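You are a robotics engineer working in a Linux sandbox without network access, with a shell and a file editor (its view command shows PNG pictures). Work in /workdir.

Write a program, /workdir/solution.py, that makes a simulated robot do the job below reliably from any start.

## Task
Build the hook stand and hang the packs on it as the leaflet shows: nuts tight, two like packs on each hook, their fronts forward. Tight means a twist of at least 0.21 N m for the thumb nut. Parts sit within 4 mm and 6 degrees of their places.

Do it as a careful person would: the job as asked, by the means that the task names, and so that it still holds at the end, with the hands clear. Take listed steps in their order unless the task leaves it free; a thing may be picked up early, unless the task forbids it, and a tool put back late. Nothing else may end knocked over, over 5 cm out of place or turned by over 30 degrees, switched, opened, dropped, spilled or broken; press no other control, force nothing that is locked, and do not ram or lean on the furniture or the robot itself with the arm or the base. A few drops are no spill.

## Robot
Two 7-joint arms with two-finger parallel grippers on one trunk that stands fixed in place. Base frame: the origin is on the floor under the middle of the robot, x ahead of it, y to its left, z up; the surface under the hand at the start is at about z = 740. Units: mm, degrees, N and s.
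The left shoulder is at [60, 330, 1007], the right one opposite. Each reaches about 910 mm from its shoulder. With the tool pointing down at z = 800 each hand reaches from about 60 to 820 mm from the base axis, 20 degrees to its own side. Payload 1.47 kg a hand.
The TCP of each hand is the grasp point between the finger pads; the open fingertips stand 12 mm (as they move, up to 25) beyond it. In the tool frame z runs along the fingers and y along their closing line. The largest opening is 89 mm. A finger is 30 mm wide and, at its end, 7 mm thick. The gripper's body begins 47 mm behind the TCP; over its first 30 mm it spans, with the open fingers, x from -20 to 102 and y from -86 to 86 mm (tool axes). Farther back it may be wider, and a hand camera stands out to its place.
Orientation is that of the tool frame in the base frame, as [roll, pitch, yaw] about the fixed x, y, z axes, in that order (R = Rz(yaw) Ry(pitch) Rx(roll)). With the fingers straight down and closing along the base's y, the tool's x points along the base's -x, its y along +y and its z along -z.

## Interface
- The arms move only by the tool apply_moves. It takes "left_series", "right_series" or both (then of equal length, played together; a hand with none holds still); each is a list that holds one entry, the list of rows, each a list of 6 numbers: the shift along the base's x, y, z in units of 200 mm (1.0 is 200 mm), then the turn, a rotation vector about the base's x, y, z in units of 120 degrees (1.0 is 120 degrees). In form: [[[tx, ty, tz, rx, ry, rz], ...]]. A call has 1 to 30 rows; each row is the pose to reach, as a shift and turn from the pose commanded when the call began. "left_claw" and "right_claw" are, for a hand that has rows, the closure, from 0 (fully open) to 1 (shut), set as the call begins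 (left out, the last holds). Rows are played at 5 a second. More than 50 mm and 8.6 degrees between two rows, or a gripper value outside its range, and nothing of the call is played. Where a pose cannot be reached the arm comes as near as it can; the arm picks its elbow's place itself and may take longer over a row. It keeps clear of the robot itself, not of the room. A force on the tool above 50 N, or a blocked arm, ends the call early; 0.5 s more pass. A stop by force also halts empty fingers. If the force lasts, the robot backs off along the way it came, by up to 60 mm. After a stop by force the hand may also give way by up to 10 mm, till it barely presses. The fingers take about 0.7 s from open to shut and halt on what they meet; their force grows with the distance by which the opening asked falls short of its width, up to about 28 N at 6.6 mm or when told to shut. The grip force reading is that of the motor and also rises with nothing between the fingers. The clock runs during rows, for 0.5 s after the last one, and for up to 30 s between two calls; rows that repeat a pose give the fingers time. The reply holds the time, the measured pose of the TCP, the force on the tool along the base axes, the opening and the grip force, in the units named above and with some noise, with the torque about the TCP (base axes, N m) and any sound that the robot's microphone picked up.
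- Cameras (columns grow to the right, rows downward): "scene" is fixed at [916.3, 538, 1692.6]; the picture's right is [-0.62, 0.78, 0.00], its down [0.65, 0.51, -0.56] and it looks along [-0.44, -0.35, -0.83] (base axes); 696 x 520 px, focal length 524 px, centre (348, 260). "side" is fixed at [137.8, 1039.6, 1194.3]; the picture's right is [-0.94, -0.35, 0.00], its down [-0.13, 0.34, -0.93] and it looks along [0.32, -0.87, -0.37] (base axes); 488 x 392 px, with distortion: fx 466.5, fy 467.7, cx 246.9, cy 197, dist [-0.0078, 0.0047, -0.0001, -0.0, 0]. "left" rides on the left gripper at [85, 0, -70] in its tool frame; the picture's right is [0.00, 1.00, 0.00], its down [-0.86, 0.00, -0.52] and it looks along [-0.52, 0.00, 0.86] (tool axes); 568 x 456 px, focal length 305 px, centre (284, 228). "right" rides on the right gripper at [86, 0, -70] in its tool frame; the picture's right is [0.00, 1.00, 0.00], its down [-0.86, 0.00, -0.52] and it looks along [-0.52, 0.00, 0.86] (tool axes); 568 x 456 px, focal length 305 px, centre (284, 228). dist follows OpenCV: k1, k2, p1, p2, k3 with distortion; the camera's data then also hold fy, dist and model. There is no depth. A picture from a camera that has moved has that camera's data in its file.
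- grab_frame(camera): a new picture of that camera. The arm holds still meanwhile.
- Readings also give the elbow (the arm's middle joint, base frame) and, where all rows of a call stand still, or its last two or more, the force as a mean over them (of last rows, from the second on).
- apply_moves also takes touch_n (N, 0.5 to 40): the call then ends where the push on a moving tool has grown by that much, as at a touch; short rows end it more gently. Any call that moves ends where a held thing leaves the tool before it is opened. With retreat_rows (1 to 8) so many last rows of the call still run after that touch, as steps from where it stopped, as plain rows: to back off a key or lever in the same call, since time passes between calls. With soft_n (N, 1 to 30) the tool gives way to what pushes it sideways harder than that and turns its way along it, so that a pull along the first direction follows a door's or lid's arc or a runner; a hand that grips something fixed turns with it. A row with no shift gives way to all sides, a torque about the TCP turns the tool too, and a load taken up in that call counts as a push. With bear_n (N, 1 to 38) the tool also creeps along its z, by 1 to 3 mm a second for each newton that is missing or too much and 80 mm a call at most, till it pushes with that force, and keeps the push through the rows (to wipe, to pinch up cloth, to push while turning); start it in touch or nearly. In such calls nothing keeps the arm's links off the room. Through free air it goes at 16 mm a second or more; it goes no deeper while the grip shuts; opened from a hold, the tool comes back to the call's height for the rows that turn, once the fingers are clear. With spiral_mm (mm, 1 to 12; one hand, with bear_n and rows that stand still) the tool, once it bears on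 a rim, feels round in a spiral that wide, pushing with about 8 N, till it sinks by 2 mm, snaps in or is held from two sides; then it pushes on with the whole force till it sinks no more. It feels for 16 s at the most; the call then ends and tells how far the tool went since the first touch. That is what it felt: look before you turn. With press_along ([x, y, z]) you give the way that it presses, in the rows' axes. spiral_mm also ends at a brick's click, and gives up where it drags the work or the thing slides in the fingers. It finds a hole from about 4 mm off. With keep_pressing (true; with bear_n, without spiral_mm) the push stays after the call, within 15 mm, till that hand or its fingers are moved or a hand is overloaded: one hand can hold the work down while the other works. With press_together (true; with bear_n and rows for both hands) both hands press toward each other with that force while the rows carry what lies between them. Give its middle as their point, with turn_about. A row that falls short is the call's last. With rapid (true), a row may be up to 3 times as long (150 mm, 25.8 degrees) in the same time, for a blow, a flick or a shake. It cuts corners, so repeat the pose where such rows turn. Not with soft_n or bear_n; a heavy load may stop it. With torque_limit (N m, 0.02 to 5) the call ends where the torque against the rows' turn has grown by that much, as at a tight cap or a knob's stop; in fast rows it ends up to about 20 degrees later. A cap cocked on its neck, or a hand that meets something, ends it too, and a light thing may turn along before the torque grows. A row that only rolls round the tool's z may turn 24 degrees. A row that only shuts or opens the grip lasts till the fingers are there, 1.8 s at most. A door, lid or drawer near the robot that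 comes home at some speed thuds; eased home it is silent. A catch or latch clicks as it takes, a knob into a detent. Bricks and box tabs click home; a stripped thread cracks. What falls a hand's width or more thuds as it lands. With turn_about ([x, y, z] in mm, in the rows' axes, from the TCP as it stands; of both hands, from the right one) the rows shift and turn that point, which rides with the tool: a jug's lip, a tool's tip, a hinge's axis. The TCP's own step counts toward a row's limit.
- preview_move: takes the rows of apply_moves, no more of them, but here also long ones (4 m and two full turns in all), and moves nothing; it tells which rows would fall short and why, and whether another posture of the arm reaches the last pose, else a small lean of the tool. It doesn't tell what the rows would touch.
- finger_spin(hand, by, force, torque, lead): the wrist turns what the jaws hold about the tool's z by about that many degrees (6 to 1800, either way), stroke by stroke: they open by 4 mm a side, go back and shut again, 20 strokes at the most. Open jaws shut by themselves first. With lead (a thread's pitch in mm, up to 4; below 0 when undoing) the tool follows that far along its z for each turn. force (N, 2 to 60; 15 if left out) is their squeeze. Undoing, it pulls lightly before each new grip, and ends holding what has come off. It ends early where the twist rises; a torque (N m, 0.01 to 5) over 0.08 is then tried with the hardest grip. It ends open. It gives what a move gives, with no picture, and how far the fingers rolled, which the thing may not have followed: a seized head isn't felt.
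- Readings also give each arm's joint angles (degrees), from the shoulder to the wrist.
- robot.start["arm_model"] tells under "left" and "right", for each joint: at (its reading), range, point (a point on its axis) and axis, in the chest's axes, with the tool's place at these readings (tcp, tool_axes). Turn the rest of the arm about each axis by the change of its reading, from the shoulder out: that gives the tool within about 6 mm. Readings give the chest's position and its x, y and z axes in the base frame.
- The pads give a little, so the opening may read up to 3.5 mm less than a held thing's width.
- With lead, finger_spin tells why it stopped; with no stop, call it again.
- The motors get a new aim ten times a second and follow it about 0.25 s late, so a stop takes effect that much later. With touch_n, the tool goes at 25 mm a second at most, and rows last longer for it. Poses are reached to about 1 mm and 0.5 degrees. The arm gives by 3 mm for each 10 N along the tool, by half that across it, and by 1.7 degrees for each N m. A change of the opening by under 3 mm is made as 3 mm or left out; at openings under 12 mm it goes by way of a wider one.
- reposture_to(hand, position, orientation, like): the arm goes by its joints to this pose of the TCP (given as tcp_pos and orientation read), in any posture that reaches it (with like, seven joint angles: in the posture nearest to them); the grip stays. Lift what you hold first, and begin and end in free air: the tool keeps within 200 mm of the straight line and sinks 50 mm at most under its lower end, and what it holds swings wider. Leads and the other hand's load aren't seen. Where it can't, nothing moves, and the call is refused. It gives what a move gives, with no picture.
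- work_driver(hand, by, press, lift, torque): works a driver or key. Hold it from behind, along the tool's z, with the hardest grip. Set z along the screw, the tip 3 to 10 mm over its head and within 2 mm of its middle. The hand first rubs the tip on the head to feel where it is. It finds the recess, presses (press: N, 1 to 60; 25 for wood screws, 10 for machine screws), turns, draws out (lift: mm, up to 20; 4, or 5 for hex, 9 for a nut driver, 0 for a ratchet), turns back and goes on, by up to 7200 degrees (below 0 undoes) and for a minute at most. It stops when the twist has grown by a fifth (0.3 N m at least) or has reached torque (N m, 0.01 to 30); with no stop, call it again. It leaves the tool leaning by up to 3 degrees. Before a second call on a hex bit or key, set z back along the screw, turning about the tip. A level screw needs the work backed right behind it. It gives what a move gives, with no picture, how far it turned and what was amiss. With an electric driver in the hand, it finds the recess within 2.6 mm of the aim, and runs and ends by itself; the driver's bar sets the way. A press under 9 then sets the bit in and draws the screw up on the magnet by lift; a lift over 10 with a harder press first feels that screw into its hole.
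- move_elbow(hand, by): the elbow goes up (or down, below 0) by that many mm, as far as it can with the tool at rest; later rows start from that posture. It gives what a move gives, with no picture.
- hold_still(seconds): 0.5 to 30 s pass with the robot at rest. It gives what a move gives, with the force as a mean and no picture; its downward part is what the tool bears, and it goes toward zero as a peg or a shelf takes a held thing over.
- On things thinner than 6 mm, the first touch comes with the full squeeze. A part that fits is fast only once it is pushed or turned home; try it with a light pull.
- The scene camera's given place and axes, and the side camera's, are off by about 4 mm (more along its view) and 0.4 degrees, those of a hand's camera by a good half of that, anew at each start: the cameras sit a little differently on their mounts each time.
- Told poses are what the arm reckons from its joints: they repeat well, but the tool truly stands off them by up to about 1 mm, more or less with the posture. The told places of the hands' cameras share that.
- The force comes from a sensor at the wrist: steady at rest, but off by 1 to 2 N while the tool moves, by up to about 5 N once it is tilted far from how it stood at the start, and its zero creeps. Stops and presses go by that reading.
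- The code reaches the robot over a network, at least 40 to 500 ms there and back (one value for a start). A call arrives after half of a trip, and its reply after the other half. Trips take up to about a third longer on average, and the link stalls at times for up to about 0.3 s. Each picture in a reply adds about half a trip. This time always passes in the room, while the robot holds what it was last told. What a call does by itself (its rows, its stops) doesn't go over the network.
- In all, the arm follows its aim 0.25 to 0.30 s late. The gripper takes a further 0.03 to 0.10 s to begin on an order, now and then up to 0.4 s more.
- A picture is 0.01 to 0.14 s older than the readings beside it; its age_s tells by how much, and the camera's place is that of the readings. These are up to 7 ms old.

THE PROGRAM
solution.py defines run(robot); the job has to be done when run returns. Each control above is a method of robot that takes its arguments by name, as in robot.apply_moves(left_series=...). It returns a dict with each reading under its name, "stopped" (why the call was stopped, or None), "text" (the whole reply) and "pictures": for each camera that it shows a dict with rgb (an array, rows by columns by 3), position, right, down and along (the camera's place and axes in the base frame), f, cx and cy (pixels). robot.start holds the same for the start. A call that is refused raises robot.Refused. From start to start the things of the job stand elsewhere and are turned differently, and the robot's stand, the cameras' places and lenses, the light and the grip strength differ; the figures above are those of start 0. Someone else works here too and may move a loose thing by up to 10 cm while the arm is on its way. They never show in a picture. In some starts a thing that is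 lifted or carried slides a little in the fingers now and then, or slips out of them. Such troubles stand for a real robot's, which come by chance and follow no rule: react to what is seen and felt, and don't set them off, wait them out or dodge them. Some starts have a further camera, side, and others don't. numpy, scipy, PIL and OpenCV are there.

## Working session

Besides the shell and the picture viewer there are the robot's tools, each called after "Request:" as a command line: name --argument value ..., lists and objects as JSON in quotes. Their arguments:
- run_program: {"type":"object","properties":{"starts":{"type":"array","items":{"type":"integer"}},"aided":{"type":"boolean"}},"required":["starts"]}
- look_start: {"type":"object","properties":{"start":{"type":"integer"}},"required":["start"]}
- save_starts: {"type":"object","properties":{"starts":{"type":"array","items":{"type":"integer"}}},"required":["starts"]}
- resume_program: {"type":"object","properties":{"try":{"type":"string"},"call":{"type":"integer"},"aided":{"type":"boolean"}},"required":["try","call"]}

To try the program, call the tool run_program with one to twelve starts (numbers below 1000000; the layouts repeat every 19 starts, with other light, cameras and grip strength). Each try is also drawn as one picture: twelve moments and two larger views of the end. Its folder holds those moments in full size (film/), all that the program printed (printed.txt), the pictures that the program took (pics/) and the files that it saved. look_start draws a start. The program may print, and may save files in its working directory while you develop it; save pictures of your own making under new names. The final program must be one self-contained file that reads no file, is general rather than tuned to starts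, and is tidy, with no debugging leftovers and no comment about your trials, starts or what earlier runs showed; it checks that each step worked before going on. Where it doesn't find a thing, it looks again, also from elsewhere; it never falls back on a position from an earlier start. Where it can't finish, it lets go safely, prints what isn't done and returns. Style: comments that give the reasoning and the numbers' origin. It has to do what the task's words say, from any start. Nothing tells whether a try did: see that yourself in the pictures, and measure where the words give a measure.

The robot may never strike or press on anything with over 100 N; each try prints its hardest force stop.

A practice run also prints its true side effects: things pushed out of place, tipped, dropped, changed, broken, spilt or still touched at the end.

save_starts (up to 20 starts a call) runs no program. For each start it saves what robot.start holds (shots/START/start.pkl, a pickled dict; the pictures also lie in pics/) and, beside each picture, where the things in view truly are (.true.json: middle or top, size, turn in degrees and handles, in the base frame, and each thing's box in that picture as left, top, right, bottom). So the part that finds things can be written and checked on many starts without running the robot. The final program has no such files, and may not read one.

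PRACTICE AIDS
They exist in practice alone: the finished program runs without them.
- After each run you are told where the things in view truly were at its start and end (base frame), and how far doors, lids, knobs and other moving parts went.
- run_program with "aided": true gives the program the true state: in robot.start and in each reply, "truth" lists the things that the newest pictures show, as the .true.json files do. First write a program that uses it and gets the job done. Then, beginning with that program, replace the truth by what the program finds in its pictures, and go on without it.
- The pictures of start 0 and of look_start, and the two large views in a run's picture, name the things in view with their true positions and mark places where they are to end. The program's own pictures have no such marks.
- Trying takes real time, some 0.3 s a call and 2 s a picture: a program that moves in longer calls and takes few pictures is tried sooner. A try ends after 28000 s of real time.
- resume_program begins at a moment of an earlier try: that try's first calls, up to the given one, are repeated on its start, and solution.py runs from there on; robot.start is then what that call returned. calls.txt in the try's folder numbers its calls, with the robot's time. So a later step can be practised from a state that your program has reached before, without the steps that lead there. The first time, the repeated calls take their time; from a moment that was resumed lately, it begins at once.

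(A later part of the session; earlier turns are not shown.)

Request:
run_program --starts '[410,412,413,414,415,416,420,418,419,425,429,430]' --aided false

```text
start 410: the program ran to its end; ended at 1411 s after 683 calls; force stops 0; side effects: none; picture: runs/032_start410/film.png
truly, at the start (base frame, mm): hook stand base middle [465.0, -40.0, 759.0], turned -90.0 degrees; square post middle [555.0, 350.0, 827.0], turned -90.0 degrees; square post middle [555.0, 280.0, 827.0], turned -90.0 degrees; crossbar middle [277.0, -85.0, 752.0], turned 83.0 degrees; saddle hook middle [330.0, 141.0, 756.0], turned 94.0 degrees; hair tie pack middle [377.0, -411.0, 789.0], turned -21.0 degrees; hair tie pack middle [339.0, -513.0, 789.0], turned -137.0 degrees; saddle hook middle [354.0, 19.0, 756.0], turned 158.0 degrees; hair clip pack middle [358.0, -205.0, 789.0], turned -103.0 degrees; hair clip pack middle [530.0, -253.0, 789.0], turned 141.0 degrees; saddle hook middle [477.0, 255.0, 764.0], turned -115.0 degrees; shower cap pack middle [484.0, -341.0, 789.0], turned 82.0 degrees; shower cap pack middle [312.0, -306.0, 789.0], turned 177.0 degrees; saddle hook middle [586.0, 91.0, 756.0], turned 166.0 degrees; hair net pack middle [438.0, -464.0, 789.0], turned 176.0 degrees; hair net pack middle [610.0, -230.0, 789.0], turned -47.0 degrees
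truly, at the end (base frame, mm): hook stand base middle [465.0, -40.0, 759.0], turned -90.0 degrees; square post middle [510.0, 106.0, 826.0], turned -92.0 degrees; square post middle [510.0, -186.0, 826.0], turned 177.0 degrees; crossbar middle [510.0, -40.0, 887.0], turned 90.0 degrees; saddle hook middle [474.0, -6.0, 890.0], turned -90.0 degrees; hair tie pack middle [447.0, 60.0, 841.0], turned -90.0 degrees; hair tie pack middle [489.0, 60.0, 842.0], turned -90.0 degrees; saddle hook middle [474.0, 60.0, 890.0], turned -90.0 degrees; hair clip pack middle [489.0, -6.0, 842.0], turned -90.0 degrees; hair clip pack middle [448.0, -6.0, 841.0], turned -90.0 degrees; saddle hook middle [473.0, -139.0, 890.0], turned -90.0 degrees; shower cap pack middle [447.0, -73.0, 841.0], turned -89.0 degrees; shower cap pack middle [489.0, -73.0, 842.0], turned -90.0 degrees; saddle hook middle [474.0, -73.0, 890.0], turned -90.0 degrees; hair net pack middle [447.0, -139.0, 841.0], turned -89.0 degrees; hair net pack middle [488.0, -139.0, 842.0], turned -89.0 degrees
The left post sits 0.4 mm and 0.6 degrees off its place.
The right post sits 0.3 mm and 0.9 degrees off its place.
The crossbar sits 1.1 mm and 0.3 degrees off its place.
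The left nut sits 1.0 mm and 0.3 degrees off its place.
The right post sits 0.6 mm and 2.2 degrees off its place.
The right nut sits 1.0 mm and 0.5 degrees off its place.
The crossbar sits 1.0 mm and 0.6 degrees off its place.
The hook 1 sits 1.0 mm and 0.9 degrees off its place.
The hook 2 sits 0.6 mm and 0.8 degrees off its place.
Setback: the hook or a neighbour has moved.
The hook is not where it was.
Setback: the hook has to be sought.
The crossbar sits 1.4 mm and 0.8 degrees off its place.
The hook 3 sits 0.5 mm and 0.8 degrees off its place.
The hook 4 sits 0.8 mm and 0.5 degrees off its place.
The back pink pack sits 0.7 mm and 0.9 degrees off its place.
The back yellow pack sits 0.8 mm and 0.4 degrees off its place.
The hook 3 sits 0.5 mm and 1.0 degrees off its place.
The back blue pack sits 1.0 mm and 0.8 degrees off its place.
The hook 4 sits 0.2 mm and 1.0 degrees off its place.
The back purple pack sits 1.0 mm and 0.8 degrees off its place.
The front pink pack sits 1.0 mm and 0.5 degrees off its place.
The front yellow pack sits 1.2 mm and 0.6 degrees off its place.
The front blue pack sits 0.7 mm and 0.5 degrees off its place.
The front purple pack sits 0.4 mm and 1.1 degrees off its place.
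The stand is built and all packs hang on it.

start 412: the program ran to its end; ended at 1842 s after 784 calls; force stops 0; side effects: none; picture: runs/032_start412/film.png
truly, at the start (base frame, mm): hook stand base middle [600.0, -59.0, 759.0], turned -91.0 degrees; square post middle [655.0, 400.0, 827.0], turned -90.0 degrees; square post middle [655.0, 330.0, 827.0], turned -90.0 degrees; crossbar middle [441.0, 31.0, 752.0], turned -94.0 degrees; saddle hook middle [422.0, 483.0, 750.0], turned 91.0 degrees; hair tie pack middle [479.0, -414.0, 789.0], turned -5.0 degrees; hair tie pack middle [544.0, -481.0, 789.0], turned -69.0 degrees; saddle hook middle [643.0, 190.0, 756.0], turned -105.0 degrees; hair clip pack middle [613.0, -291.0, 789.0], turned 85.0 degrees; hair clip pack middle [709.0, 62.0, 789.0], turned 97.0 degrees; saddle hook middle [677.0, 272.0, 764.0], turned 86.0 degrees; shower cap pack middle [383.0, -300.0, 789.0], turned -122.0 degrees; shower cap pack middle [396.0, -233.0, 789.0], turned 172.0 degrees; saddle hook middle [571.0, 315.0, 764.0], turned 18.0 degrees; hair net pack middle [497.0, -106.0, 789.0], turned -95.0 degrees; hair net pack middle [434.0, -173.0, 789.0], turned 173.0 degrees
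truly, at the end (base frame, mm): hook stand base middle [600.0, -59.0, 759.0], turned -91.0 degrees; square post middle [643.0, -206.0, 826.0], turned -93.0 degrees; square post middle [647.0, 86.0, 826.0], turned -93.0 degrees; crossbar middle [645.0, -59.0, 887.0], turned -91.0 degrees; saddle hook middle [607.0, -158.0, 890.0], turned -91.0 degrees; hair tie pack middle [583.0, 41.0, 841.0], turned -91.0 degrees; hair tie pack middle [626.0, 40.0, 842.0], turned -91.0 degrees; saddle hook middle [609.0, -26.0, 890.0], turned -91.0 degrees; hair clip pack middle [584.0, -26.0, 841.0], turned -90.0 degrees; hair clip pack middle [625.0, -27.0, 842.0], turned -91.0 degrees; saddle hook middle [608.0, -92.0, 890.0], turned -91.0 degrees; shower cap pack middle [582.0, -92.0, 841.0], turned -91.0 degrees; shower cap pack middle [623.0, -92.0, 842.0], turned -91.0 degrees; saddle hook middle [610.0, 40.0, 890.0], turned -91.0 degrees; hair net pack middle [623.0, -158.0, 842.0], turned -92.0 degrees; hair net pack middle [581.0, -157.0, 841.0], turned -89.0 degrees
The left post sits 0.9 mm and 0.8 degrees off its place.
The right post sits 0.5 mm and 0.2 degrees off its place.
The crossbar sits 0.8 mm and 0.3 degrees off its place.
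The left nut sits 0.7 mm and 0.3 degrees off its place.
The right post sits 0.5 mm and 0.1 degrees off its place.
The right nut sits 1.1 mm and 0.5 degrees off its place.
The hook 1 sits 0.6 mm and 0.6 degrees off its place.
The hook 2 sits 0.7 mm and 0.3 degrees off its place.
The hook 3 sits 0.3 mm and 0.4 degrees off its place.
The hook 4 sits 0.5 mm and 0.4 degrees off its place.
The hook 1 sits 0.9 mm and 0.4 degrees off its place.
The back pink pack sits 0.9 mm and 0.7 degrees off its place.
The back yellow pack sits 0.6 mm and 0.9 degrees off its place.
The back blue pack sits 1.0 mm and 0.4 degrees off its place.
The back purple pack sits 0.6 mm and 0.6 degrees off its place.
Setback: the pink pack slipped out of the fingers.
The pink pack is not where it was.
The front pink pack sits 1.0 mm and 0.4 degrees off its place.
The hook 2 sits 0.9 mm and 3.9 degrees off its place.
Setback: the yellow pack slipped out of the fingers.
The yellow pack is not where it was.
The front yellow pack sits 1.4 mm and 0.9 degrees off its place.
The hook 3 sits 0.6 mm and 4.2 degrees off its place.
The front blue pack sits 0.6 mm and 0.8 degrees off its place.
The hook 4 sits 0.6 mm and 4.1 degrees off its place.
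The front purple pack sits 0.6 mm and 1.8 degrees off its place.
The stand is built and all packs hang on it.

start 413: the program ran to its end; ended at 1552 s after 737 calls; force stops 0; side effects: none; picture: runs/032_start413/film.png
truly, at the start (base frame, mm): hook stand base middle [441.0, -22.0, 759.0], turned -90.0 degrees; square post middle [555.0, 350.0, 827.0], turned -90.0 degrees; square post middle [555.0, 280.0, 827.0], turned -90.0 degrees; crossbar middle [304.0, -202.0, 752.0], turned -75.0 degrees; saddle hook middle [263.0, 194.0, 750.0], turned -130.0 degrees; hair tie pack middle [337.0, -532.0, 789.0], turned -51.0 degrees; hair tie pack middle [675.0, -411.0, 789.0], turned -106.0 degrees; saddle hook middle [466.0, 324.0, 764.0], turned -142.0 degrees; hair clip pack middle [429.0, -328.0, 789.0], turned 5.0 degrees; hair clip pack middle [502.0, -225.0, 789.0], turned -150.0 degrees; saddle hook middle [383.0, 431.0, 756.0], turned -133.0 degrees; shower cap pack middle [645.0, -314.0, 789.0], turned 115.0 degrees; shower cap pack middle [504.0, -357.0, 789.0], turned 31.0 degrees; saddle hook middle [604.0, 400.0, 756.0], turned -97.0 degrees; hair net pack middle [467.0, -565.0, 789.0], turned -65.0 degrees; hair net pack middle [295.0, -454.0, 789.0], turned -171.0 degrees
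truly, at the end (base frame, mm): hook stand base middle [441.0, -22.0, 759.0], turned -90.0 degrees; square post middle [487.0, 123.0, 826.0], turned -93.0 degrees; square post middle [486.0, -168.0, 826.0], turned 177.0 degrees; crossbar middle [486.0, -22.0, 887.0], turned -90.0 degrees; saddle hook middle [450.0, -121.0, 890.0], turned -90.0 degrees; hair tie pack middle [423.0, 76.0, 841.0], turned -90.0 degrees; hair tie pack middle [465.0, 76.0, 842.0], turned -90.0 degrees; saddle hook middle [449.0, 76.0, 890.0], turned -90.0 degrees; hair clip pack middle [466.0, 10.0, 842.0], turned -90.0 degrees; hair clip pack middle [423.0, 10.0, 841.0], turned -89.0 degrees; saddle hook middle [450.0, -56.0, 890.0], turned -90.0 degrees; shower cap pack middle [423.0, -56.0, 841.0], turned -90.0 degrees; shower cap pack middle [465.0, -55.0, 842.0], turned -90.0 degrees; saddle hook middle [449.0, 10.0, 890.0], turned -90.0 degrees; hair net pack middle [464.0, -121.0, 842.0], turned -89.0 degrees; hair net pack middle [422.0, -122.0, 841.0], turned -90.0 degrees
The left post sits 0.5 mm and 0.2 degrees off its place.
The right post sits 0.7 mm and 0.3 degrees off its place.
The crossbar sits 0.7 mm and 0.3 degrees off its place.
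Setback: the nut or a neighbour has moved.
The left nut sits 1.0 mm and 0.6 degrees off its place.
The right nut sits 0.9 mm and 0.2 degrees off its place.
The hook 1 sits 0.8 mm and 0.6 degrees off its place.
The hook 2 sits 0.6 mm and 0.4 degrees off its place.
The hook 3 sits 0.6 mm and 0.5 degrees off its place.
Setback: the left arm finds no way.
Setback: the left arm met something on its way.
Setback: the hook slipped out of the fingers.
The hook is not where it was.
The crossbar sits 1.0 mm and 0.6 degrees off its place.
The hook 4 sits 0.5 mm and 0.4 degrees off its place.
The hook 1 sits 1.1 mm and 0.3 degrees off its place.
The back pink pack sits 0.5 mm and 0.8 degrees off its place.
The hook 2 sits 1.1 mm and 0.5 degrees off its place.
The back yellow pack sits 1.6 mm and 0.4 degrees off its place.
The hook 3 sits 1.0 mm and 0.6 degrees off its place.
The back blue pack sits 0.8 mm and 0.7 degrees off its place.
The hook 4 sits 0.4 mm and 0.5 degrees off its place.
The back purple pack sits 1.3 mm and 0.9 degrees off its place.
The front pink pack sits 0.6 mm and 0.5 degrees off its place.
Setback: the yellow pack slipped out of the fingers.
The yellow pack is not where it was.
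The front yellow pack sits 0.5 mm and 0.9 degrees off its place.
The front blue pack sits 0.6 mm and 0.6 degrees off its place.
The front purple pack sits 1.3 mm and 0.8 degrees off its place.
The stand is built and all packs hang on it.

start 414: the program ran to its end; ended at 1399 s after 651 calls; force stops 0; side effects: none; picture: runs/032_start414/film.png
truly, at the start (base frame, mm): hook stand base middle [444.0, -77.0, 759.0], turned -90.0 degrees; square post middle [555.0, 300.0, 827.0], turned -90.0 degrees; square post middle [555.0, 230.0, 827.0], turned -90.0 degrees; crossbar middle [313.0, -74.0, 752.0], turned 89.0 degrees; saddle hook middle [439.0, 141.0, 764.0], turned -120.0 degrees; hair tie pack middle [309.0, -361.0, 789.0], turned -100.0 degrees; hair tie pack middle [511.0, -348.0, 789.0], turned 144.0 degrees; saddle hook middle [639.0, 224.0, 756.0], turned 12.0 degrees; hair clip pack middle [583.0, -201.0, 789.0], turned 130.0 degrees; hair clip pack middle [432.0, -289.0, 789.0], turned -152.0 degrees; saddle hook middle [476.0, 298.0, 764.0], turned 93.0 degrees; shower cap pack middle [450.0, -505.0, 789.0], turned -151.0 degrees; shower cap pack middle [292.0, -277.0, 789.0], turned -45.0 degrees; saddle hook middle [617.0, 375.0, 756.0], turned 75.0 degrees; hair net pack middle [621.0, -377.0, 789.0], turned 144.0 degrees; hair net pack middle [300.0, -464.0, 789.0], turned -140.0 degrees
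truly, at the end (base frame, mm): hook stand base middle [444.0, -77.0, 759.0], turned -90.0 degrees; square post middle [489.0, 69.0, 826.0], turned -93.0 degrees; square post middle [489.0, -223.0, 826.0], turned 177.0 degrees; crossbar middle [489.0, -77.0, 887.0], turned 90.0 degrees; saddle hook middle [452.0, -111.0, 890.0], turned -90.0 degrees; hair tie pack middle [427.0, 21.0, 841.0], turned -90.0 degrees; hair tie pack middle [467.0, 21.0, 842.0], turned -90.0 degrees; saddle hook middle [453.0, 21.0, 890.0], turned -90.0 degrees; hair clip pack middle [468.0, -44.0, 842.0], turned -90.0 degrees; hair clip pack middle [427.0, -44.0, 841.0], turned -90.0 degrees; saddle hook middle [452.0, -176.0, 890.0], turned -90.0 degrees; shower cap pack middle [467.0, -111.0, 842.0], turned -90.0 degrees; shower cap pack middle [425.0, -111.0, 841.0], turned -90.0 degrees; saddle hook middle [452.0, -44.0, 890.0], turned -90.0 degrees; hair net pack middle [467.0, -176.0, 842.0], turned -90.0 degrees; hair net pack middle [426.0, -176.0, 841.0], turned -90.0 degrees
The left post sits 0.5 mm and 0.2 degrees off its place.
The right post sits 0.2 mm and 0.3 degrees off its place.
The crossbar sits 0.7 mm and 0.3 degrees off its place.
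The left nut sits 1.1 mm and 0.7 degrees off its place.
The right post sits 0.8 mm and 0.8 degrees off its place.
The right nut sits 0.7 mm and 0.5 degrees off its place.
The hook 1 sits 1.2 mm and 0.6 degrees off its place.
The hook 2 sits 0.5 mm and 0.4 degrees off its place.
The hook 3 sits 1.1 mm and 0.6 degrees off its place.
The hook 4 sits 0.4 mm and 0.4 degrees off its place.
The hook 1 sits 1.8 mm and 0.6 degrees off its place.
The back pink pack sits 0.6 mm and 0.4 degrees off its place.
The hook 2 sits 0.6 mm and 0.5 degrees off its place.
The back yellow pack sits 0.2 mm and 0.4 degrees off its place.
The hook 3 sits 1.1 mm and 0.3 degrees off its place.
The back blue pack sits 0.7 mm and 1.1 degrees off its place.
The hook 4 sits 0.4 mm and 0.4 degrees off its place.
The back purple pack sits 0.9 mm and 0.4 degrees off its place.
The front pink pack sits 0.9 mm and 0.5 degrees off its place.
The front yellow pack sits 1.2 mm and 0.8 degrees off its place.
The front blue pack sits 0.5 mm and 0.4 degrees off its place.
The front purple pack sits 0.8 mm and 0.2 degrees off its place.
The stand is built and all packs hang on it.

start 415: the program ran to its end; ended at 1767 s after 791 calls; force stops 0; side effects: none; picture: runs/032_start415/film.png
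truly, at the start (base frame, mm): hook stand base middle [561.0, -20.0, 759.0], turned -87.0 degrees; square post middle [605.0, 400.0, 827.0], turned -90.0 degrees; square post middle [605.0, 330.0, 827.0], turned -90.0 degrees; crossbar middle [384.0, -34.0, 752.0], turned 76.0 degrees; saddle hook middle [521.0, 234.0, 764.0], turned -62.0 degrees; hair tie pack middle [369.0, -336.0, 789.0], turned 101.0 degrees; hair tie pack middle [626.0, -248.0, 789.0], turned 15.0 degrees; saddle hook middle [634.0, 467.0, 756.0], turned 55.0 degrees; hair clip pack middle [530.0, -340.0, 789.0], turned -43.0 degrees; hair clip pack middle [506.0, -254.0, 789.0], turned -176.0 degrees; saddle hook middle [481.0, 311.0, 764.0], turned 87.0 degrees; shower cap pack middle [607.0, -313.0, 789.0], turned 42.0 degrees; shower cap pack middle [510.0, -494.0, 789.0], turned -20.0 degrees; saddle hook middle [521.0, 434.0, 764.0], turned -156.0 degrees; hair net pack middle [643.0, -385.0, 789.0], turned 126.0 degrees; hair net pack middle [423.0, -426.0, 789.0], turned 114.0 degrees
truly, at the end (base frame, mm): hook stand base middle [561.0, -20.0, 759.0], turned -87.0 degrees; square post middle [614.0, -164.0, 826.0], turned -89.0 degrees; square post middle [598.0, 128.0, 826.0], turned -89.0 degrees; crossbar middle [606.0, -17.0, 887.0], turned 93.0 degrees; saddle hook middle [568.0, 13.0, 890.0], turned -87.0 degrees; hair tie pack middle [537.0, 77.0, 841.0], turned -87.0 degrees; hair tie pack middle [580.0, 79.0, 842.0], turned -85.0 degrees; saddle hook middle [572.0, -52.0, 890.0], turned -87.0 degrees; hair clip pack middle [583.0, 14.0, 842.0], turned -87.0 degrees; hair clip pack middle [542.0, 11.0, 841.0], turned -86.0 degrees; saddle hook middle [576.0, -119.0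, 890.0], turned -87.0 degrees; shower cap pack middle [545.0, -54.0, 841.0], turned -87.0 degrees; shower cap pack middle [586.0, -52.0, 842.0], turned -87.0 degrees; saddle hook middle [564.0, 78.0, 890.0], turned -87.0 degrees; hair net pack middle [591.0, -118.0, 842.0], turned -87.0 degrees; hair net pack middle [549.0, -120.0, 841.0], turned -87.0 degrees
The left post sits 0.6 mm and 0.5 degrees off its place.
The right post sits 0.3 mm and 0.9 degrees off its place.
The crossbar sits 0.7 mm and 0.5 degrees off its place.
The left nut sits 0.5 mm and 0.2 degrees off its place.
The right post sits 0.5 mm and 1.1 degrees off its place.
The right nut sits 0.8 mm and 0.7 degrees off its place.
Setback: the hook slipped out of the fingers.
The hook is not where it was.
The hook 1 sits 1.3 mm and 0.2 degrees off its place.
The hook 2 sits 1.6 mm and 0.3 degrees off its place.
The hook 3 sits 0.8 mm and 0.6 degrees off its place.
The hook 4 sits 1.3 mm and 0.7 degrees off its place.
The hook 1 sits 1.7 mm and 0.7 degrees off its place.
Setback: the pink pack slipped out of the fingers.
The pink pack is not where it was.
The back pink pack sits 0.7 mm and 1.3 degrees off its place.
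The hook 2 sits 1.8 mm and 0.3 degrees off its place.
The back yellow pack sits 0.9 mm and 1.0 degrees off its place.
The hook 3 sits 0.8 mm and 0.4 degrees off its place.
The back blue pack sits 1.5 mm and 0.9 degrees off its place.
The hook 4 sits 1.0 mm and 0.7 degrees off its place.
The back purple pack sits 0.8 mm and 1.1 degrees off its place.
The front pink pack sits 1.1 mm and 1.2 degrees off its place.
The front yellow pack sits 0.5 mm and 0.9 degrees off its place.
The front blue pack sits 1.1 mm and 0.9 degrees off its place.
Setback: the purple pack slipped out of the fingers.
The purple pack is not where it was.
The front purple pack sits 0.8 mm and 0.6 degrees off its place.
The stand is built and all packs hang on it.

start 416: the program ran to its end; ended at 1429 s after 685 calls; force stops 0; side effects: none; picture: runs/032_start416/film.png
truly, at the start (base frame, mm): hook stand base middle [507.0, -70.0, 759.0], turned 1.0 degrees; square post middle [555.0, 400.0, 827.0], turned -90.0 degrees; square post middle [555.0, 330.0, 827.0], turned -90.0 degrees; crossbar middle [296.0, 47.0, 752.0], turned 102.0 degrees; saddle hook middle [608.0, 504.0, 756.0], turned 143.0 degrees; hair tie pack middle [493.0, -194.0, 789.0], turned -127.0 degrees; hair tie pack middle [458.0, -321.0, 789.0], turned -29.0 degrees; saddle hook middle [433.0, 432.0, 764.0], turned 90.0 degrees; hair clip pack middle [330.0, -222.0, 789.0], turned 95.0 degrees; hair clip pack middle [578.0, -181.0, 789.0], turned -9.0 degrees; saddle hook middle [412.0, 182.0, 756.0], turned -118.0 degrees; shower cap pack middle [264.0, -211.0, 789.0], turned -164.0 degrees; shower cap pack middle [542.0, -453.0, 789.0], turned -65.0 degrees; saddle hook middle [323.0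, 310.0, 764.0], turned 12.0 degrees; hair net pack middle [673.0, -368.0, 789.0], turned 72.0 degrees; hair net pack middle [298.0, -304.0, 789.0], turned 69.0 degrees
truly, at the end (base frame, mm): hook stand base middle [507.0, -70.0, 759.0], turned 1.0 degrees; square post middle [652.0, -23.0, 826.0], turned -92.0 degrees; square post middle [360.0, -27.0, 826.0], turned 178.0 degrees; crossbar middle [507.0, -25.0, 887.0], turned -179.0 degrees; saddle hook middle [476.0, -62.0, 890.0], turned 1.0 degrees; hair tie pack middle [410.0, -48.0, 842.0], turned 1.0 degrees; hair tie pack middle [411.0, -88.0, 841.0], turned 2.0 degrees; saddle hook middle [607.0, -60.0, 890.0], turned 1.0 degrees; hair clip pack middle [476.0, -48.0, 842.0], turned 1.0 degrees; hair clip pack middle [477.0, -90.0, 841.0], turned 1.0 degrees; saddle hook middle [410.0, -63.0, 890.0], turned 1.0 degrees; shower cap pack middle [541.0, -46.0, 842.0], turned 1.0 degrees; shower cap pack middle [542.0, -88.0, 841.0], turned 1.0 degrees; saddle hook middle [542.0, -61.0, 890.0], turned 1.0 degrees; hair net pack middle [607.0, -45.0, 842.0], turned 1.0 degrees; hair net pack middle [607.0, -84.0, 841.0], turned 1.0 degrees
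The left post sits 0.6 mm and 0.2 degrees off its place.
The right post sits 0.4 mm and 0.2 degrees off its place.
The crossbar sits 1.0 mm and 1.0 degrees off its place.
The left nut sits 0.5 mm and 0.5 degrees off its place.
The right post sits 1.0 mm and 0.9 degrees off its place.
The right nut sits 1.6 mm and 0.2 degrees off its place.
The crossbar sits 0.7 mm and 0.8 degrees off its place.
The hook 1 sits 1.1 mm and 0.5 degrees off its place.
The crossbar sits 1.0 mm and 0.8 degrees off its place.
The hook 2 sits 1.1 mm and 0.7 degrees off its place.
The hook 3 sits 0.6 mm and 0.5 degrees off its place.
The hook 4 sits 0.2 mm and 0.4 degrees off its place.
The hook 1 sits 1.2 mm and 0.1 degrees off its place.
The back pink pack sits 0.9 mm and 0.6 degrees off its place.
The back yellow pack sits 1.2 mm and 1.4 degrees off its place.
The back blue pack sits 0.9 mm and 0.4 degrees off its place.
The hook 4 sits 0.3 mm and 0.4 degrees off its place.
The back purple pack sits 0.8 mm and 0.6 degrees off its place.
The hook 1 sits 1.1 mm and 4.3 degrees off its place.
The front pink pack sits 1.7 mm and 1.1 degrees off its place.
The hook 2 sits 1.2 mm and 3.8 degrees off its place.
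The front yellow pack sits 1.2 mm and 0.6 degrees off its place.
The hook 3 sits 0.9 mm and 3.2 degrees off its place.
The front blue pack sits 0.6 mm and 0.4 degrees off its place.
The front purple pack sits 1.5 mm and 0.2 degrees off its place.
The stand is built and all packs hang on it.

start 420: the program ran to its end; ended at 1539 s after 707 calls; force stops 0; side effects: none; picture: runs/032_start420/film.png
truly, at the start (base frame, mm): hook stand base middle [529.0, -79.0, 759.0], turned -87.0 degrees; square post middle [605.0, 300.0, 827.0], turned -90.0 degrees; square post middle [605.0, 230.0, 827.0], turned -90.0 degrees; crossbar middle [390.0, -137.0, 752.0], turned -88.0 degrees; saddle hook middle [484.0, 178.0, 764.0], turned -130.0 degrees; hair tie pack middle [586.0, -350.0, 789.0], turned -68.0 degrees; hair tie pack middle [442.0, -426.0, 789.0], turned 3.0 degrees; saddle hook middle [331.0, -13.0, 756.0], turned 176.0 degrees; hair clip pack middle [442.0, -542.0, 789.0], turned 25.0 degrees; hair clip pack middle [652.0, -282.0, 789.0], turned 104.0 degrees; saddle hook middle [701.0, 213.0, 756.0], turned 82.0 degrees; shower cap pack middle [596.0, -442.0, 789.0], turned -58.0 degrees; shower cap pack middle [688.0, -457.0, 789.0], turned -10.0 degrees; saddle hook middle [585.0, 413.0, 756.0], turned -140.0 degrees; hair net pack middle [474.0, -360.0, 789.0], turned -167.0 degrees; hair net pack middle [529.0, -433.0, 789.0], turned -94.0 degrees
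truly, at the end (base frame, mm): hook stand base middle [529.0, -79.0, 759.0], turned -87.0 degrees; square post middle [565.0, 70.0, 826.0], turned -88.0 degrees; square post middle [582.0, -222.0, 826.0], turned -180.0 degrees; crossbar middle [574.0, -75.0, 887.0], turned 93.0 degrees; saddle hook middle [536.0, -44.0, 890.0], turned -87.0 degrees; hair tie pack middle [547.0, 23.0, 842.0], turned -87.0 degrees; hair tie pack middle [505.0, 21.0, 841.0], turned -87.0 degrees; saddle hook middle [532.0, 22.0, 890.0], turned -87.0 degrees; hair clip pack middle [550.0, -43.0, 842.0], turned -88.0 degrees; hair clip pack middle [509.0, -46.0, 841.0], turned -86.0 degrees; saddle hook middle [543.0, -175.0, 890.0], turned -87.0 degrees; shower cap pack middle [554.0, -108.0, 842.0], turned -87.0 degrees; shower cap pack middle [513.0, -111.0, 841.0], turned -88.0 degrees; saddle hook middle [539.0, -109.0, 890.0], turned -87.0 degrees; hair net pack middle [518.0, -177.0, 841.0], turned -87.0 degrees; hair net pack middle [558.0, -175.0, 842.0], turned -87.0 degrees
The left post sits 0.2 mm and 0.7 degrees off its place.
The right post sits 0.4 mm and 0.5 degrees off its place.
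Setback: the bar slipped out of the fingers.
The bar is not where it was.
The crossbar sits 1.5 mm and 0.0 degrees off its place.
The left nut sits 1.1 mm and 0.8 degrees off its place.
The right post sits 0.1 mm and 0.9 degrees off its place.
Setback: the nut slipped out of the fingers.
The nut is not where it was.
The right nut sits 1.0 mm and 0.8 degrees off its place.
The crossbar sits 1.2 mm and 0.3 degrees off its place.
The hook 1 sits 0.9 mm and 0.4 degrees off its place.
The hook 2 sits 0.6 mm and 1.9 degrees off its place.
The crossbar sits 1.5 mm and 0.6 degrees off its place.
The hook 3 sits 0.8 mm and 0.3 degrees off its place.
The hook 4 sits 0.5 mm and 0.2 degrees off its place.
The back pink pack sits 0.4 mm and 0.7 degrees off its place.
The back yellow pack sits 0.9 mm and 1.2 degrees off its place.
The hook 3 sits 1.1 mm and 0.1 degrees off its place.
The back blue pack sits 1.0 mm and 0.6 degrees off its place.
The hook 4 sits 0.7 mm and 0.7 degrees off its place.
The back purple pack sits 0.7 mm and 1.0 degrees off its place.
The front pink pack sits 0.7 mm and 0.7 degrees off its place.
The front yellow pack sits 0.4 mm and 0.7 degrees off its place.
The front blue pack sits 0.6 mm and 0.5 degrees off its place.
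The front purple pack sits 1.0 mm and 0.9 degrees off its place.
The stand is built and all packs hang on it.

start 418: the program ran to its end; ended at 1827 s after 850 calls; force stops 0; side effects: none; picture: runs/032_start418/film.png
truly, at the start (base frame, mm): hook stand base middle [447.0, 38.0, 759.0], turned -94.0 degrees; square post middle [555.0, 450.0, 827.0], turned -90.0 degrees; square post middle [555.0, 380.0, 827.0], turned -90.0 degrees; crossbar middle [303.0, 8.0, 752.0], turned 83.0 degrees; saddle hook middle [394.0, 506.0, 756.0], turned 62.0 degrees; hair tie pack middle [524.0, -310.0, 789.0], turned -88.0 degrees; hair tie pack middle [579.0, -237.0, 789.0], turned -169.0 degrees; saddle hook middle [275.0, 373.0, 787.0], turned 128.0 degrees; hair clip pack middle [408.0, -336.0, 789.0], turned -56.0 degrees; hair clip pack middle [305.0, -235.0, 789.0], turned -17.0 degrees; saddle hook middle [615.0, 546.0, 756.0], turned -179.0 degrees; shower cap pack middle [380.0, -403.0, 789.0], turned 156.0 degrees; shower cap pack middle [618.0, 102.0, 789.0], turned -51.0 degrees; saddle hook middle [341.0, 254.0, 756.0], turned 88.0 degrees; hair net pack middle [657.0, -403.0, 789.0], turned 173.0 degrees; hair net pack middle [448.0, -199.0, 789.0], turned -28.0 degrees
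truly, at the end (base frame, mm): hook stand base middle [447.0, 38.0, 759.0], turned -94.0 degrees; square post middle [481.0, -112.0, 826.0], turned -97.0 degrees; square post middle [503.0, 180.0, 826.0], turned -97.0 degrees; crossbar middle [492.0, 34.0, 887.0], turned 86.0 degrees; saddle hook middle [464.0, 136.0, 890.0], turned -94.0 degrees; hair tie pack middle [479.0, 135.0, 842.0], turned -94.0 degrees; hair tie pack middle [437.0, 138.0, 841.0], turned -95.0 degrees; saddle hook middle [448.0, -63.0, 890.0], turned -94.0 degrees; hair clip pack middle [474.0, 68.0, 842.0], turned -95.0 degrees; hair clip pack middle [434.0, 71.0, 841.0], turned -94.0 degrees; saddle hook middle [459.0, 69.0, 890.0], turned -94.0 degrees; shower cap pack middle [428.0, 5.0, 841.0], turned -94.0 degrees; shower cap pack middle [469.0, 2.0, 842.0], turned -94.0 degrees; saddle hook middle [453.0, 3.0, 890.0], turned -94.0 degrees; hair net pack middle [464.0, -64.0, 842.0], turned -94.0 degrees; hair net pack middle [422.0, -61.0, 841.0], turned -94.0 degrees
The left post sits 0.2 mm and 0.1 degrees off its place.
The right post sits 0.5 mm and 0.5 degrees off its place.
The crossbar sits 1.1 mm and 0.6 degrees off its place.
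Setback: the nut slipped out of the fingers.
The nut is not where it was.
The left nut sits 0.9 mm and 0.5 degrees off its place.
The right post sits 0.5 mm and 0.5 degrees off its place.
Setback: the nut slipped out of the fingers.
The nut is not where it was.
The right nut sits 1.0 mm and 0.5 degrees off its place.
The hook 1 sits 0.4 mm and 0.4 degrees off its place.
The hook 2 sits 0.7 mm and 0.6 degrees off its place.
The hook 3 sits 0.9 mm and 0.3 degrees off its place.
The hook 4 sits 1.3 mm and 0.4 degrees off its place.
Setback: the pink pack slipped out of the fingers.
The pink pack is not where it was.
The hook 1 sits 0.4 mm and 0.8 degrees off its place.
The back pink pack sits 1.5 mm and 0.8 degrees off its place.
The hook 2 sits 0.9 mm and 0.7 degrees off its place.
The back yellow pack sits 1.0 mm and 0.9 degrees off its place.
The hook 3 sits 0.9 mm and 0.2 degrees off its place.
The back blue pack sits 0.7 mm and 0.5 degrees off its place.
The hook 4 sits 1.1 mm and 0.4 degrees off its place.
The back purple pack sits 1.2 mm and 0.4 degrees off its place.
The front pink pack sits 0.5 mm and 0.5 degrees off its place.
The front yellow pack sits 1.2 mm and 0.8 degrees off its place.
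The front blue pack sits 0.8 mm and 0.5 degrees off its place.
The front purple pack sits 0.7 mm and 0.7 degrees off its place.
The stand is built and all packs hang on it.

start 419: the program ran to its end; ended at 1781 s after 786 calls; force stops 0; side effects: none; picture: runs/032_start419/film.png
truly, at the start (base frame, mm): hook stand base middle [566.0, -35.0, 759.0], turned -92.0 degrees; square post middle [605.0, 350.0, 827.0], turned -90.0 degrees; square post middle [605.0, 280.0, 827.0], turned -90.0 degrees; crossbar middle [330.0, -95.0, 752.0], turned -94.0 degrees; saddle hook middle [671.0, 157.0, 756.0], turned 171.0 degrees; hair tie pack middle [570.0, -260.0, 789.0], turned 33.0 degrees; hair tie pack middle [387.0, -356.0, 789.0], turned 85.0 degrees; saddle hook middle [548.0, 444.0, 756.0], turned -178.0 degrees; hair clip pack middle [688.0, -146.0, 789.0], turned -99.0 degrees; hair clip pack middle [483.0, -244.0, 789.0], turned -42.0 degrees; saddle hook middle [730.0, 328.0, 756.0], turned 101.0 degrees; shower cap pack middle [627.0, -356.0, 789.0], turned -102.0 degrees; shower cap pack middle [431.0, -156.0, 789.0], turned 2.0 degrees; saddle hook middle [409.0, 260.0, 764.0], turned -145.0 degrees; hair net pack middle [676.0, -248.0, 789.0], turned 171.0 degrees; hair net pack middle [379.0, -494.0, 789.0], turned 29.0 degrees
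truly, at the end (base frame, mm): hook stand base middle [566.0, -35.0, 759.0], turned -92.0 degrees; square post middle [615.0, 110.0, 826.0], turned -93.0 degrees; square post middle [606.0, -182.0, 826.0], turned -94.0 degrees; crossbar middle [611.0, -37.0, 887.0], turned -92.0 degrees; saddle hook middle [572.0, -135.0, 890.0], turned -92.0 degrees; hair tie pack middle [553.0, 64.0, 841.0], turned -93.0 degrees; hair tie pack middle [592.0, 62.0, 842.0], turned -92.0 degrees; saddle hook middle [576.0, -4.0, 890.0], turned -92.0 degrees; hair clip pack middle [549.0, -3.0, 841.0], turned -91.0 degrees; hair clip pack middle [591.0, -4.0, 842.0], turned -92.0 degrees; saddle hook middle [578.0, 63.0, 890.0], turned -92.0 degrees; shower cap pack middle [589.0, -70.0, 842.0], turned -91.0 degrees; shower cap pack middle [547.0, -69.0, 841.0], turned -92.0 degrees; saddle hook middle [574.0, -69.0, 890.0], turned -92.0 degrees; hair net pack middle [545.0, -134.0, 841.0], turned -92.0 degrees; hair net pack middle [586.0, -136.0, 842.0], turned -92.0 degrees
The left post sits 1.0 mm and 0.3 degrees off its place.
The right post sits 0.8 mm and 1.0 degrees off its place.
The crossbar sits 0.6 mm and 0.9 degrees off its place.
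The left nut sits 0.2 mm and 0.4 degrees off its place.
The right post sits 0.7 mm and 1.0 degrees off its place.
The right nut sits 1.0 mm and 0.5 degrees off its place.
Setback: the hook slipped out of the fingers.
The hook is not where it was.
The hook 1 sits 0.5 mm and 0.7 degrees off its place.
The hook 2 sits 1.0 mm and 0.4 degrees off its place.
The hook 3 sits 0.9 mm and 0.6 degrees off its place.
The hook 4 sits 0.8 mm and 0.3 degrees off its place.
The hook 1 sits 1.0 mm and 0.7 degrees off its place.
The back pink pack sits 1.5 mm and 1.0 degrees off its place.
The hook 2 sits 0.8 mm and 0.5 degrees off its place.
The back yellow pack sits 1.0 mm and 0.7 degrees off its place.
The hook 3 sits 0.5 mm and 0.4 degrees off its place.
The back blue pack sits 1.2 mm and 0.7 degrees off its place.
The hook 4 sits 1.0 mm and 0.4 degrees off its place.
Setback: the purple pack slipped out of the fingers.
The purple pack is not where it was.
The back purple pack sits 0.9 mm and 1.0 degrees off its place.
Setback: the pink pack slipped out of the fingers.
The pink pack is not where it was.
The front pink pack sits 1.6 mm and 0.4 degrees off its place.
The front yellow pack sits 0.6 mm and 0.7 degrees off its place.
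Setback: the blue pack slipped out of the fingers.
The blue pack is not where it was.
The front blue pack sits 0.7 mm and 0.2 degrees off its place.
The front purple pack sits 0.3 mm and 0.9 degrees off its place.
The stand is built and all packs hang on it.

start 425: the program ran to its end; ended at 2030 s after 845 calls; force stops 0; side effects: none; picture: runs/032_start425/film.png
truly, at the start (base frame, mm): hook stand base middle [544.0, -77.0, 759.0], turned -86.0 degrees; square post middle [655.0, 300.0, 827.0], turned -90.0 degrees; square post middle [655.0, 230.0, 827.0], turned -90.0 degrees; crossbar middle [407.0, -91.0, 752.0], turned -80.0 degrees; saddle hook middle [734.0, 260.0, 756.0], turned 80.0 degrees; hair tie pack middle [521.0, -401.0, 789.0], turned -126.0 degrees; hair tie pack middle [503.0, -502.0, 789.0], turned -114.0 degrees; saddle hook middle [455.0, 177.0, 764.0], turned 15.0 degrees; hair clip pack middle [718.0, -381.0, 789.0], turned 109.0 degrees; hair clip pack middle [732.0, -265.0, 789.0], turned -5.0 degrees; saddle hook middle [672.0, 391.0, 756.0], turned -152.0 degrees; shower cap pack middle [453.0, -413.0, 789.0], turned -171.0 degrees; shower cap pack middle [711.0, -82.0, 789.0], turned 73.0 degrees; saddle hook middle [732.0, 100.0, 756.0], turned 177.0 degrees; hair net pack middle [715.0, -155.0, 789.0], turned 143.0 degrees; hair net pack middle [605.0, -307.0, 789.0], turned 174.0 degrees
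truly, at the end (base frame, mm): hook stand base middle [544.0, -77.0, 759.0], turned -86.0 degrees; square post middle [580.0, 72.0, 826.0], turned -89.0 degrees; square post middle [598.0, -220.0, 826.0], turned -179.0 degrees; crossbar middle [590.0, -74.0, 887.0], turned -86.0 degrees; saddle hook middle [560.0, -175.0, 890.0], turned -86.0 degrees; hair tie pack middle [521.0, 21.0, 841.0], turned -86.0 degrees; hair tie pack middle [562.0, 24.0, 842.0], turned -86.0 degrees; saddle hook middle [547.0, 23.0, 890.0], turned -86.0 degrees; hair clip pack middle [525.0, -45.0, 841.0], turned -86.0 degrees; hair clip pack middle [567.0, -42.0, 842.0], turned -86.0 degrees; saddle hook middle [556.0, -109.0, 890.0], turned -86.0 degrees; shower cap pack middle [570.0, -108.0, 842.0], turned -86.0 degrees; shower cap pack middle [529.0, -111.0, 841.0], turned -87.0 degrees; saddle hook middle [552.0, -43.0, 890.0], turned -86.0 degrees; hair net pack middle [532.0, -177.0, 841.0], turned -87.0 degrees; hair net pack middle [575.0, -174.0, 842.0], turned -87.0 degrees
The left post sits 0.5 mm and 0.1 degrees off its place.
The right post sits 0.5 mm and 0.4 degrees off its place.
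The crossbar sits 0.7 mm and 0.4 degrees off its place.
Setback: the fingers did not get hold of the nut.
The nut is not where it was.
Setback: the nut has to be sought.
The left nut sits 0.8 mm and 0.4 degrees off its place.
Setback: the nut slipped out of the fingers.
The nut is not where it was.
Setback: the nut slipped out of the fingers.
The nut is not where it was.
The right post sits 0.7 mm and 1.2 degrees off its place.
The right nut sits 1.3 mm and 0.5 degrees off its place.
The crossbar sits 1.0 mm and 0.3 degrees off its place.
The hook 1 sits 0.3 mm and 0.6 degrees off its place.
The hook 2 sits 0.7 mm and 0.1 degrees off its place.
The crossbar sits 1.1 mm and 0.4 degrees off its place.
The hook 3 sits 0.6 mm and 0.7 degrees off its place.
The hook 4 sits 0.3 mm and 0.2 degrees off its place.
The back pink pack sits 0.8 mm and 0.7 degrees off its place.
The back yellow pack sits 0.5 mm and 0.8 degrees off its place.
The hook 3 sits 0.2 mm and 0.7 degrees off its place.
The back blue pack sits 0.9 mm and 0.5 degrees off its place.
The hook 4 sits 1.1 mm and 0.6 degrees off its place.
The back purple pack sits 0.7 mm and 0.6 degrees off its place.
The front pink pack sits 0.6 mm and 0.5 degrees off its place.
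The front yellow pack sits 0.3 mm and 0.3 degrees off its place.
The front blue pack sits 0.8 mm and 0.6 degrees off its place.
Setback: the purple pack slipped out of the fingers.
The purple pack is not where it was.
The front purple pack sits 2.1 mm and 0.9 degrees off its place.
The stand is built and all packs hang on it.

start 429: the program ran to its end; ended at 1380 s after 629 calls; force stops 0; side effects: none; picture: runs/032_start429/film.png
truly, at the start (base frame, mm): hook stand base middle [465.0, -40.0, 759.0], turned -90.0 degrees; square post middle [555.0, 350.0, 827.0], turned -90.0 degrees; square post middle [555.0, 280.0, 827.0], turned -90.0 degrees; crossbar middle [277.0, -85.0, 752.0], turned 83.0 degrees; saddle hook middle [331.0, 141.0, 756.0], turned 94.0 degrees; hair tie pack middle [376.0, -411.0, 789.0], turned -21.0 degrees; hair tie pack middle [339.0, -513.0, 789.0], turned -137.0 degrees; saddle hook middle [354.0, 19.0, 756.0], turned 158.0 degrees; hair clip pack middle [358.0, -205.0, 789.0], turned -103.0 degrees; hair clip pack middle [530.0, -253.0, 789.0], turned 141.0 degrees; saddle hook middle [477.0, 254.0, 764.0], turned -115.0 degrees; shower cap pack middle [484.0, -341.0, 789.0], turned 82.0 degrees; shower cap pack middle [312.0, -306.0, 789.0], turned 177.0 degrees; saddle hook middle [586.0, 91.0, 756.0], turned 166.0 degrees; hair net pack middle [437.0, -464.0, 789.0], turned 176.0 degrees; hair net pack middle [610.0, -230.0, 789.0], turned -47.0 degrees
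truly, at the end (base frame, mm): hook stand base middle [465.0, -40.0, 759.0], turned -90.0 degrees; square post middle [510.0, 106.0, 826.0], turned -92.0 degrees; square post middle [510.0, -186.0, 826.0], turned 177.0 degrees; crossbar middle [510.0, -39.0, 887.0], turned 90.0 degrees; saddle hook middle [473.0, -7.0, 890.0], turned -90.0 degrees; hair tie pack middle [445.0, 60.0, 841.0], turned -90.0 degrees; hair tie pack middle [488.0, 60.0, 842.0], turned -90.0 degrees; saddle hook middle [473.0, 60.0, 890.0], turned -90.0 degrees; hair clip pack middle [489.0, -7.0, 842.0], turned -90.0 degrees; hair clip pack middle [447.0, -6.0, 841.0], turned -90.0 degrees; saddle hook middle [474.0, -139.0, 890.0], turned -90.0 degrees; shower cap pack middle [447.0, -71.0, 841.0], turned -89.0 degrees; shower cap pack middle [489.0, -71.0, 842.0], turned -90.0 degrees; saddle hook middle [473.0, -71.0, 890.0], turned -90.0 degrees; hair net pack middle [448.0, -139.0, 841.0], turned -90.0 degrees; hair net pack middle [489.0, -139.0, 842.0], turned -90.0 degrees
The left post sits 0.8 mm and 0.2 degrees off its place.
The right post sits 0.7 mm and 0.7 degrees off its place.
The crossbar sits 0.7 mm and 0.2 degrees off its place.
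The left nut sits 0.6 mm and 0.3 degrees off its place.
The right post sits 0.8 mm and 2.4 degrees off its place.
The right nut sits 2.5 mm and 0.2 degrees off its place.
The crossbar sits 1.8 mm and 0.4 degrees off its place.
The hook 1 sits 0.4 mm and 0.8 degrees off its place.
The hook 2 sits 0.4 mm and 1.0 degrees off its place.
The hook 3 sits 1.3 mm and 0.7 degrees off its place.
The hook 4 sits 0.7 mm and 0.8 degrees off its place.
The back pink pack sits 1.2 mm and 1.2 degrees off its place.
The back yellow pack sits 1.0 mm and 0.3 degrees off its place.
The back blue pack sits 1.1 mm and 1.2 degrees off its place.
The back purple pack sits 0.6 mm and 0.8 degrees off its place.
The front pink pack sits 1.7 mm and 0.6 degrees off its place.
The front yellow pack sits 0.8 mm and 0.6 degrees off its place.
The front blue pack sits 0.7 mm and 0.6 degrees off its place.
The front purple pack sits 0.6 mm and 0.7 degrees off its place.
The stand is built and all packs hang on it.

start 430: the program ran to its end; ended at 1700 s after 740 calls; force stops 0; side effects: none; picture: runs/032_start430/film.png
truly, at the start (base frame, mm): hook stand base middle [696.0, -66.0, 759.0], turned 110.0 degrees; square post middle [705.0, 300.0, 827.0], turned -90.0 degrees; square post middle [705.0, 230.0, 827.0], turned -90.0 degrees; crossbar middle [419.0, 35.0, 752.0], turned -95.0 degrees; saddle hook middle [780.0, 264.0, 756.0], turned 18.0 degrees; hair tie pack middle [482.0, -273.0, 789.0], turned -148.0 degrees; hair tie pack middle [609.0, -472.0, 789.0], turned -28.0 degrees; saddle hook middle [605.0, 228.0, 764.0], turned -147.0 degrees; hair clip pack middle [452.0, -374.0, 789.0], turned -107.0 degrees; hair clip pack middle [663.0, -287.0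, 789.0], turned -177.0 degrees; saddle hook middle [492.0, 274.0, 764.0], turned -178.0 degrees; shower cap pack middle [715.0, -606.0, 789.0], turned 104.0 degrees; shower cap pack middle [489.0, -222.0, 789.0], turned 0.0 degrees; saddle hook middle [514.0, -119.0, 756.0], turned -140.0 degrees; hair net pack middle [766.0, -431.0, 789.0], turned -87.0 degrees; hair net pack middle [447.0, -612.0, 789.0], turned 57.0 degrees
truly, at the end (base frame, mm): hook stand base middle [696.0, -66.0, 759.0], turned 110.0 degrees; square post middle [703.0, -219.0, 826.0], turned -162.0 degrees; square post middle [604.0, 57.0, 826.0], turned -162.0 degrees; crossbar middle [654.0, -81.0, 887.0], turned -70.0 degrees; saddle hook middle [654.0, 25.0, 890.0], turned 110.0 degrees; hair tie pack middle [747.0, -152.0, 841.0], turned 110.0 degrees; hair tie pack middle [708.0, -166.0, 842.0], turned 110.0 degrees; saddle hook middle [677.0, -38.0, 890.0], turned 110.0 degrees; hair clip pack middle [725.0, -90.0, 841.0], turned 110.0 degrees; hair clip pack middle [685.0, -104.0, 842.0], turned 110.0 degrees; saddle hook middle [699.0, -99.0, 890.0], turned 110.0 degrees; shower cap pack middle [702.0, -29.0, 841.0], turned 110.0 degrees; shower cap pack middle [663.0, -43.0, 842.0], turned 110.0 degrees; saddle hook middle [721.0, -161.0, 890.0], turned 110.0 degrees; hair net pack middle [681.0, 34.0, 841.0], turned 110.0 degrees; hair net pack middle [641.0, 20.0, 842.0], turned 110.0 degrees
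The left post sits 0.6 mm and 0.3 degrees off its place.
The right post sits 0.6 mm and 0.2 degrees off its place.
The crossbar sits 0.7 mm and 0.5 degrees off its place.
The left post sits 0.5 mm and 0.4 degrees off its place.
The left nut sits 3.0 mm and 0.4 degrees off its place.
The right nut sits 0.9 mm and 0.4 degrees off its place.
The crossbar sits 1.1 mm and 0.2 degrees off its place.
The hook 1 sits 0.6 mm and 0.4 degrees off its place.
The hook 2 sits 0.5 mm and 0.4 degrees off its place.
The hook 3 sits 2.1 mm and 0.4 degrees off its place.
The crossbar sits 1.0 mm and 0.5 degrees off its place.
The hook 4 sits 0.3 mm and 0.7 degrees off its place.
The back pink pack sits 0.9 mm and 0.9 degrees off its place.
The back yellow pack sits 1.0 mm and 0.8 degrees off its place.
The back blue pack sits 1.2 mm and 0.8 degrees off its place.
The hook 4 sits 0.6 mm and 0.4 degrees off its place.
The back purple pack sits 1.4 mm and 1.0 degrees off its place.
The front pink pack sits 0.7 mm and 0.5 degrees off its place.
The front yellow pack sits 3.5 mm and 0.7 degrees off its place.
The front yellow pack sits 3.8 mm and 0.6 degrees off its place.
The front yellow pack sits 1.1 mm and 0.2 degrees off its place.
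The front blue pack sits 0.9 mm and 0.2 degrees off its place.
The front purple pack sits 2.1 mm and 0.7 degrees off its place.
The stand is built and all packs hang on it.
```

```bash
cd /workdir; ls runs/032_start430; for d in runs/032_*; do echo "== $d: $(grep -c finger_spin $d/calls.txt) spins; slips $(grep -c 'slipped out' $d/printed.txt)"; grep finger_spin $d/calls.txt | cut -c1-260 | tail -8; done 2>&1 | head -120
```

```text
calls.txt
film
film.png
pics
printed.txt
solution.py
== runs/032_start410: 6 spins; slips 0
181 350.2 s finger_spin
183 410.7 s finger_spin
185 435.6 s finger_spin
249 595.6 s finger_spin
251 656.3 s finger_spin
253 691.0 s finger_spin
== runs/032_start412: 6 spins; slips 2
187 427.1 s finger_spin
189 489.5 s finger_spin
191 516.5 s finger_spin
249 686.2 s finger_spin
251 748.1 s finger_spin
253 782.4 s finger_spin
== runs/032_start413: 6 spins; slips 2
195 362.7 s finger_spin
197 424.1 s finger_spin
199 448.6 s finger_spin
221 545.8 s finger_spin
223 607.1 s finger_spin
225 642.1 s finger_spin
== runs/032_start414: 6 spins; slips 0
177 349.1 s finger_spin
179 411.2 s finger_spin
181 447.8 s finger_spin
217 566.1 s finger_spin
219 628.0 s finger_spin
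221 662.0 s finger_spin
== runs/032_start415: 6 spins; slips 3
180 386.9 s finger_spin
182 450.6 s finger_spin
184 476.1 s finger_spin
248 651.4 s finger_spin
250 714.2 s finger_spin
252 740.0 s finger_spin
== runs/032_start416: 6 spins; slips 0
179 360.5 s finger_spin
181 421.5 s finger_spin
183 455.6 s finger_spin
246 618.6 s finger_spin
248 679.5 s finger_spin
250 713.9 s finger_spin
== runs/032_start418: 6 spins; slips 3
209 414.5 s finger_spin
211 475.7 s finger_spin
213 510.3 s finger_spin
320 779.2 s finger_spin
322 840.2 s finger_spin
324 864.8 s finger_spin
== runs/032_start419: 6 spins; slips 4
182 386.0 s finger_spin
184 446.6 s finger_spin
186 471.0 s finger_spin
249 642.5 s finger_spin
251 704.4 s finger_spin
253 738.9 s finger_spin
== runs/032_start420: 6 spins; slips 2
206 444.1 s finger_spin
208 505.1 s finger_spin
210 539.7 s finger_spin
298 752.0 s finger_spin
300 814.6 s finger_spin
302 840.6 s finger_spin
== runs/032_start425: 6 spins; slips 3
215 493.7 s finger_spin
217 555.2 s finger_spin
219 590.1 s finger_spin
375 1004.8 s finger_spin
377 1066.3 s finger_spin
379 1092.7 s finger_spin
== runs/032_start429: 6 spins; slips 0
181 360.8 s finger_spin
183 422.4 s finger_spin
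185 449.3 s finger_spin
248 617.4 s finger_spin
250 678.8 s finger_spin
252 712.6 s finger_spin
== runs/032_start430: 6 spins; slips 0
216 492.1 s finger_spin
218 553.2 s finger_spin
220 577.6 s finger_spin
249 686.8 s finger_spin
251 748.8 s finger_spin
253 783.4 s finger_spin
```

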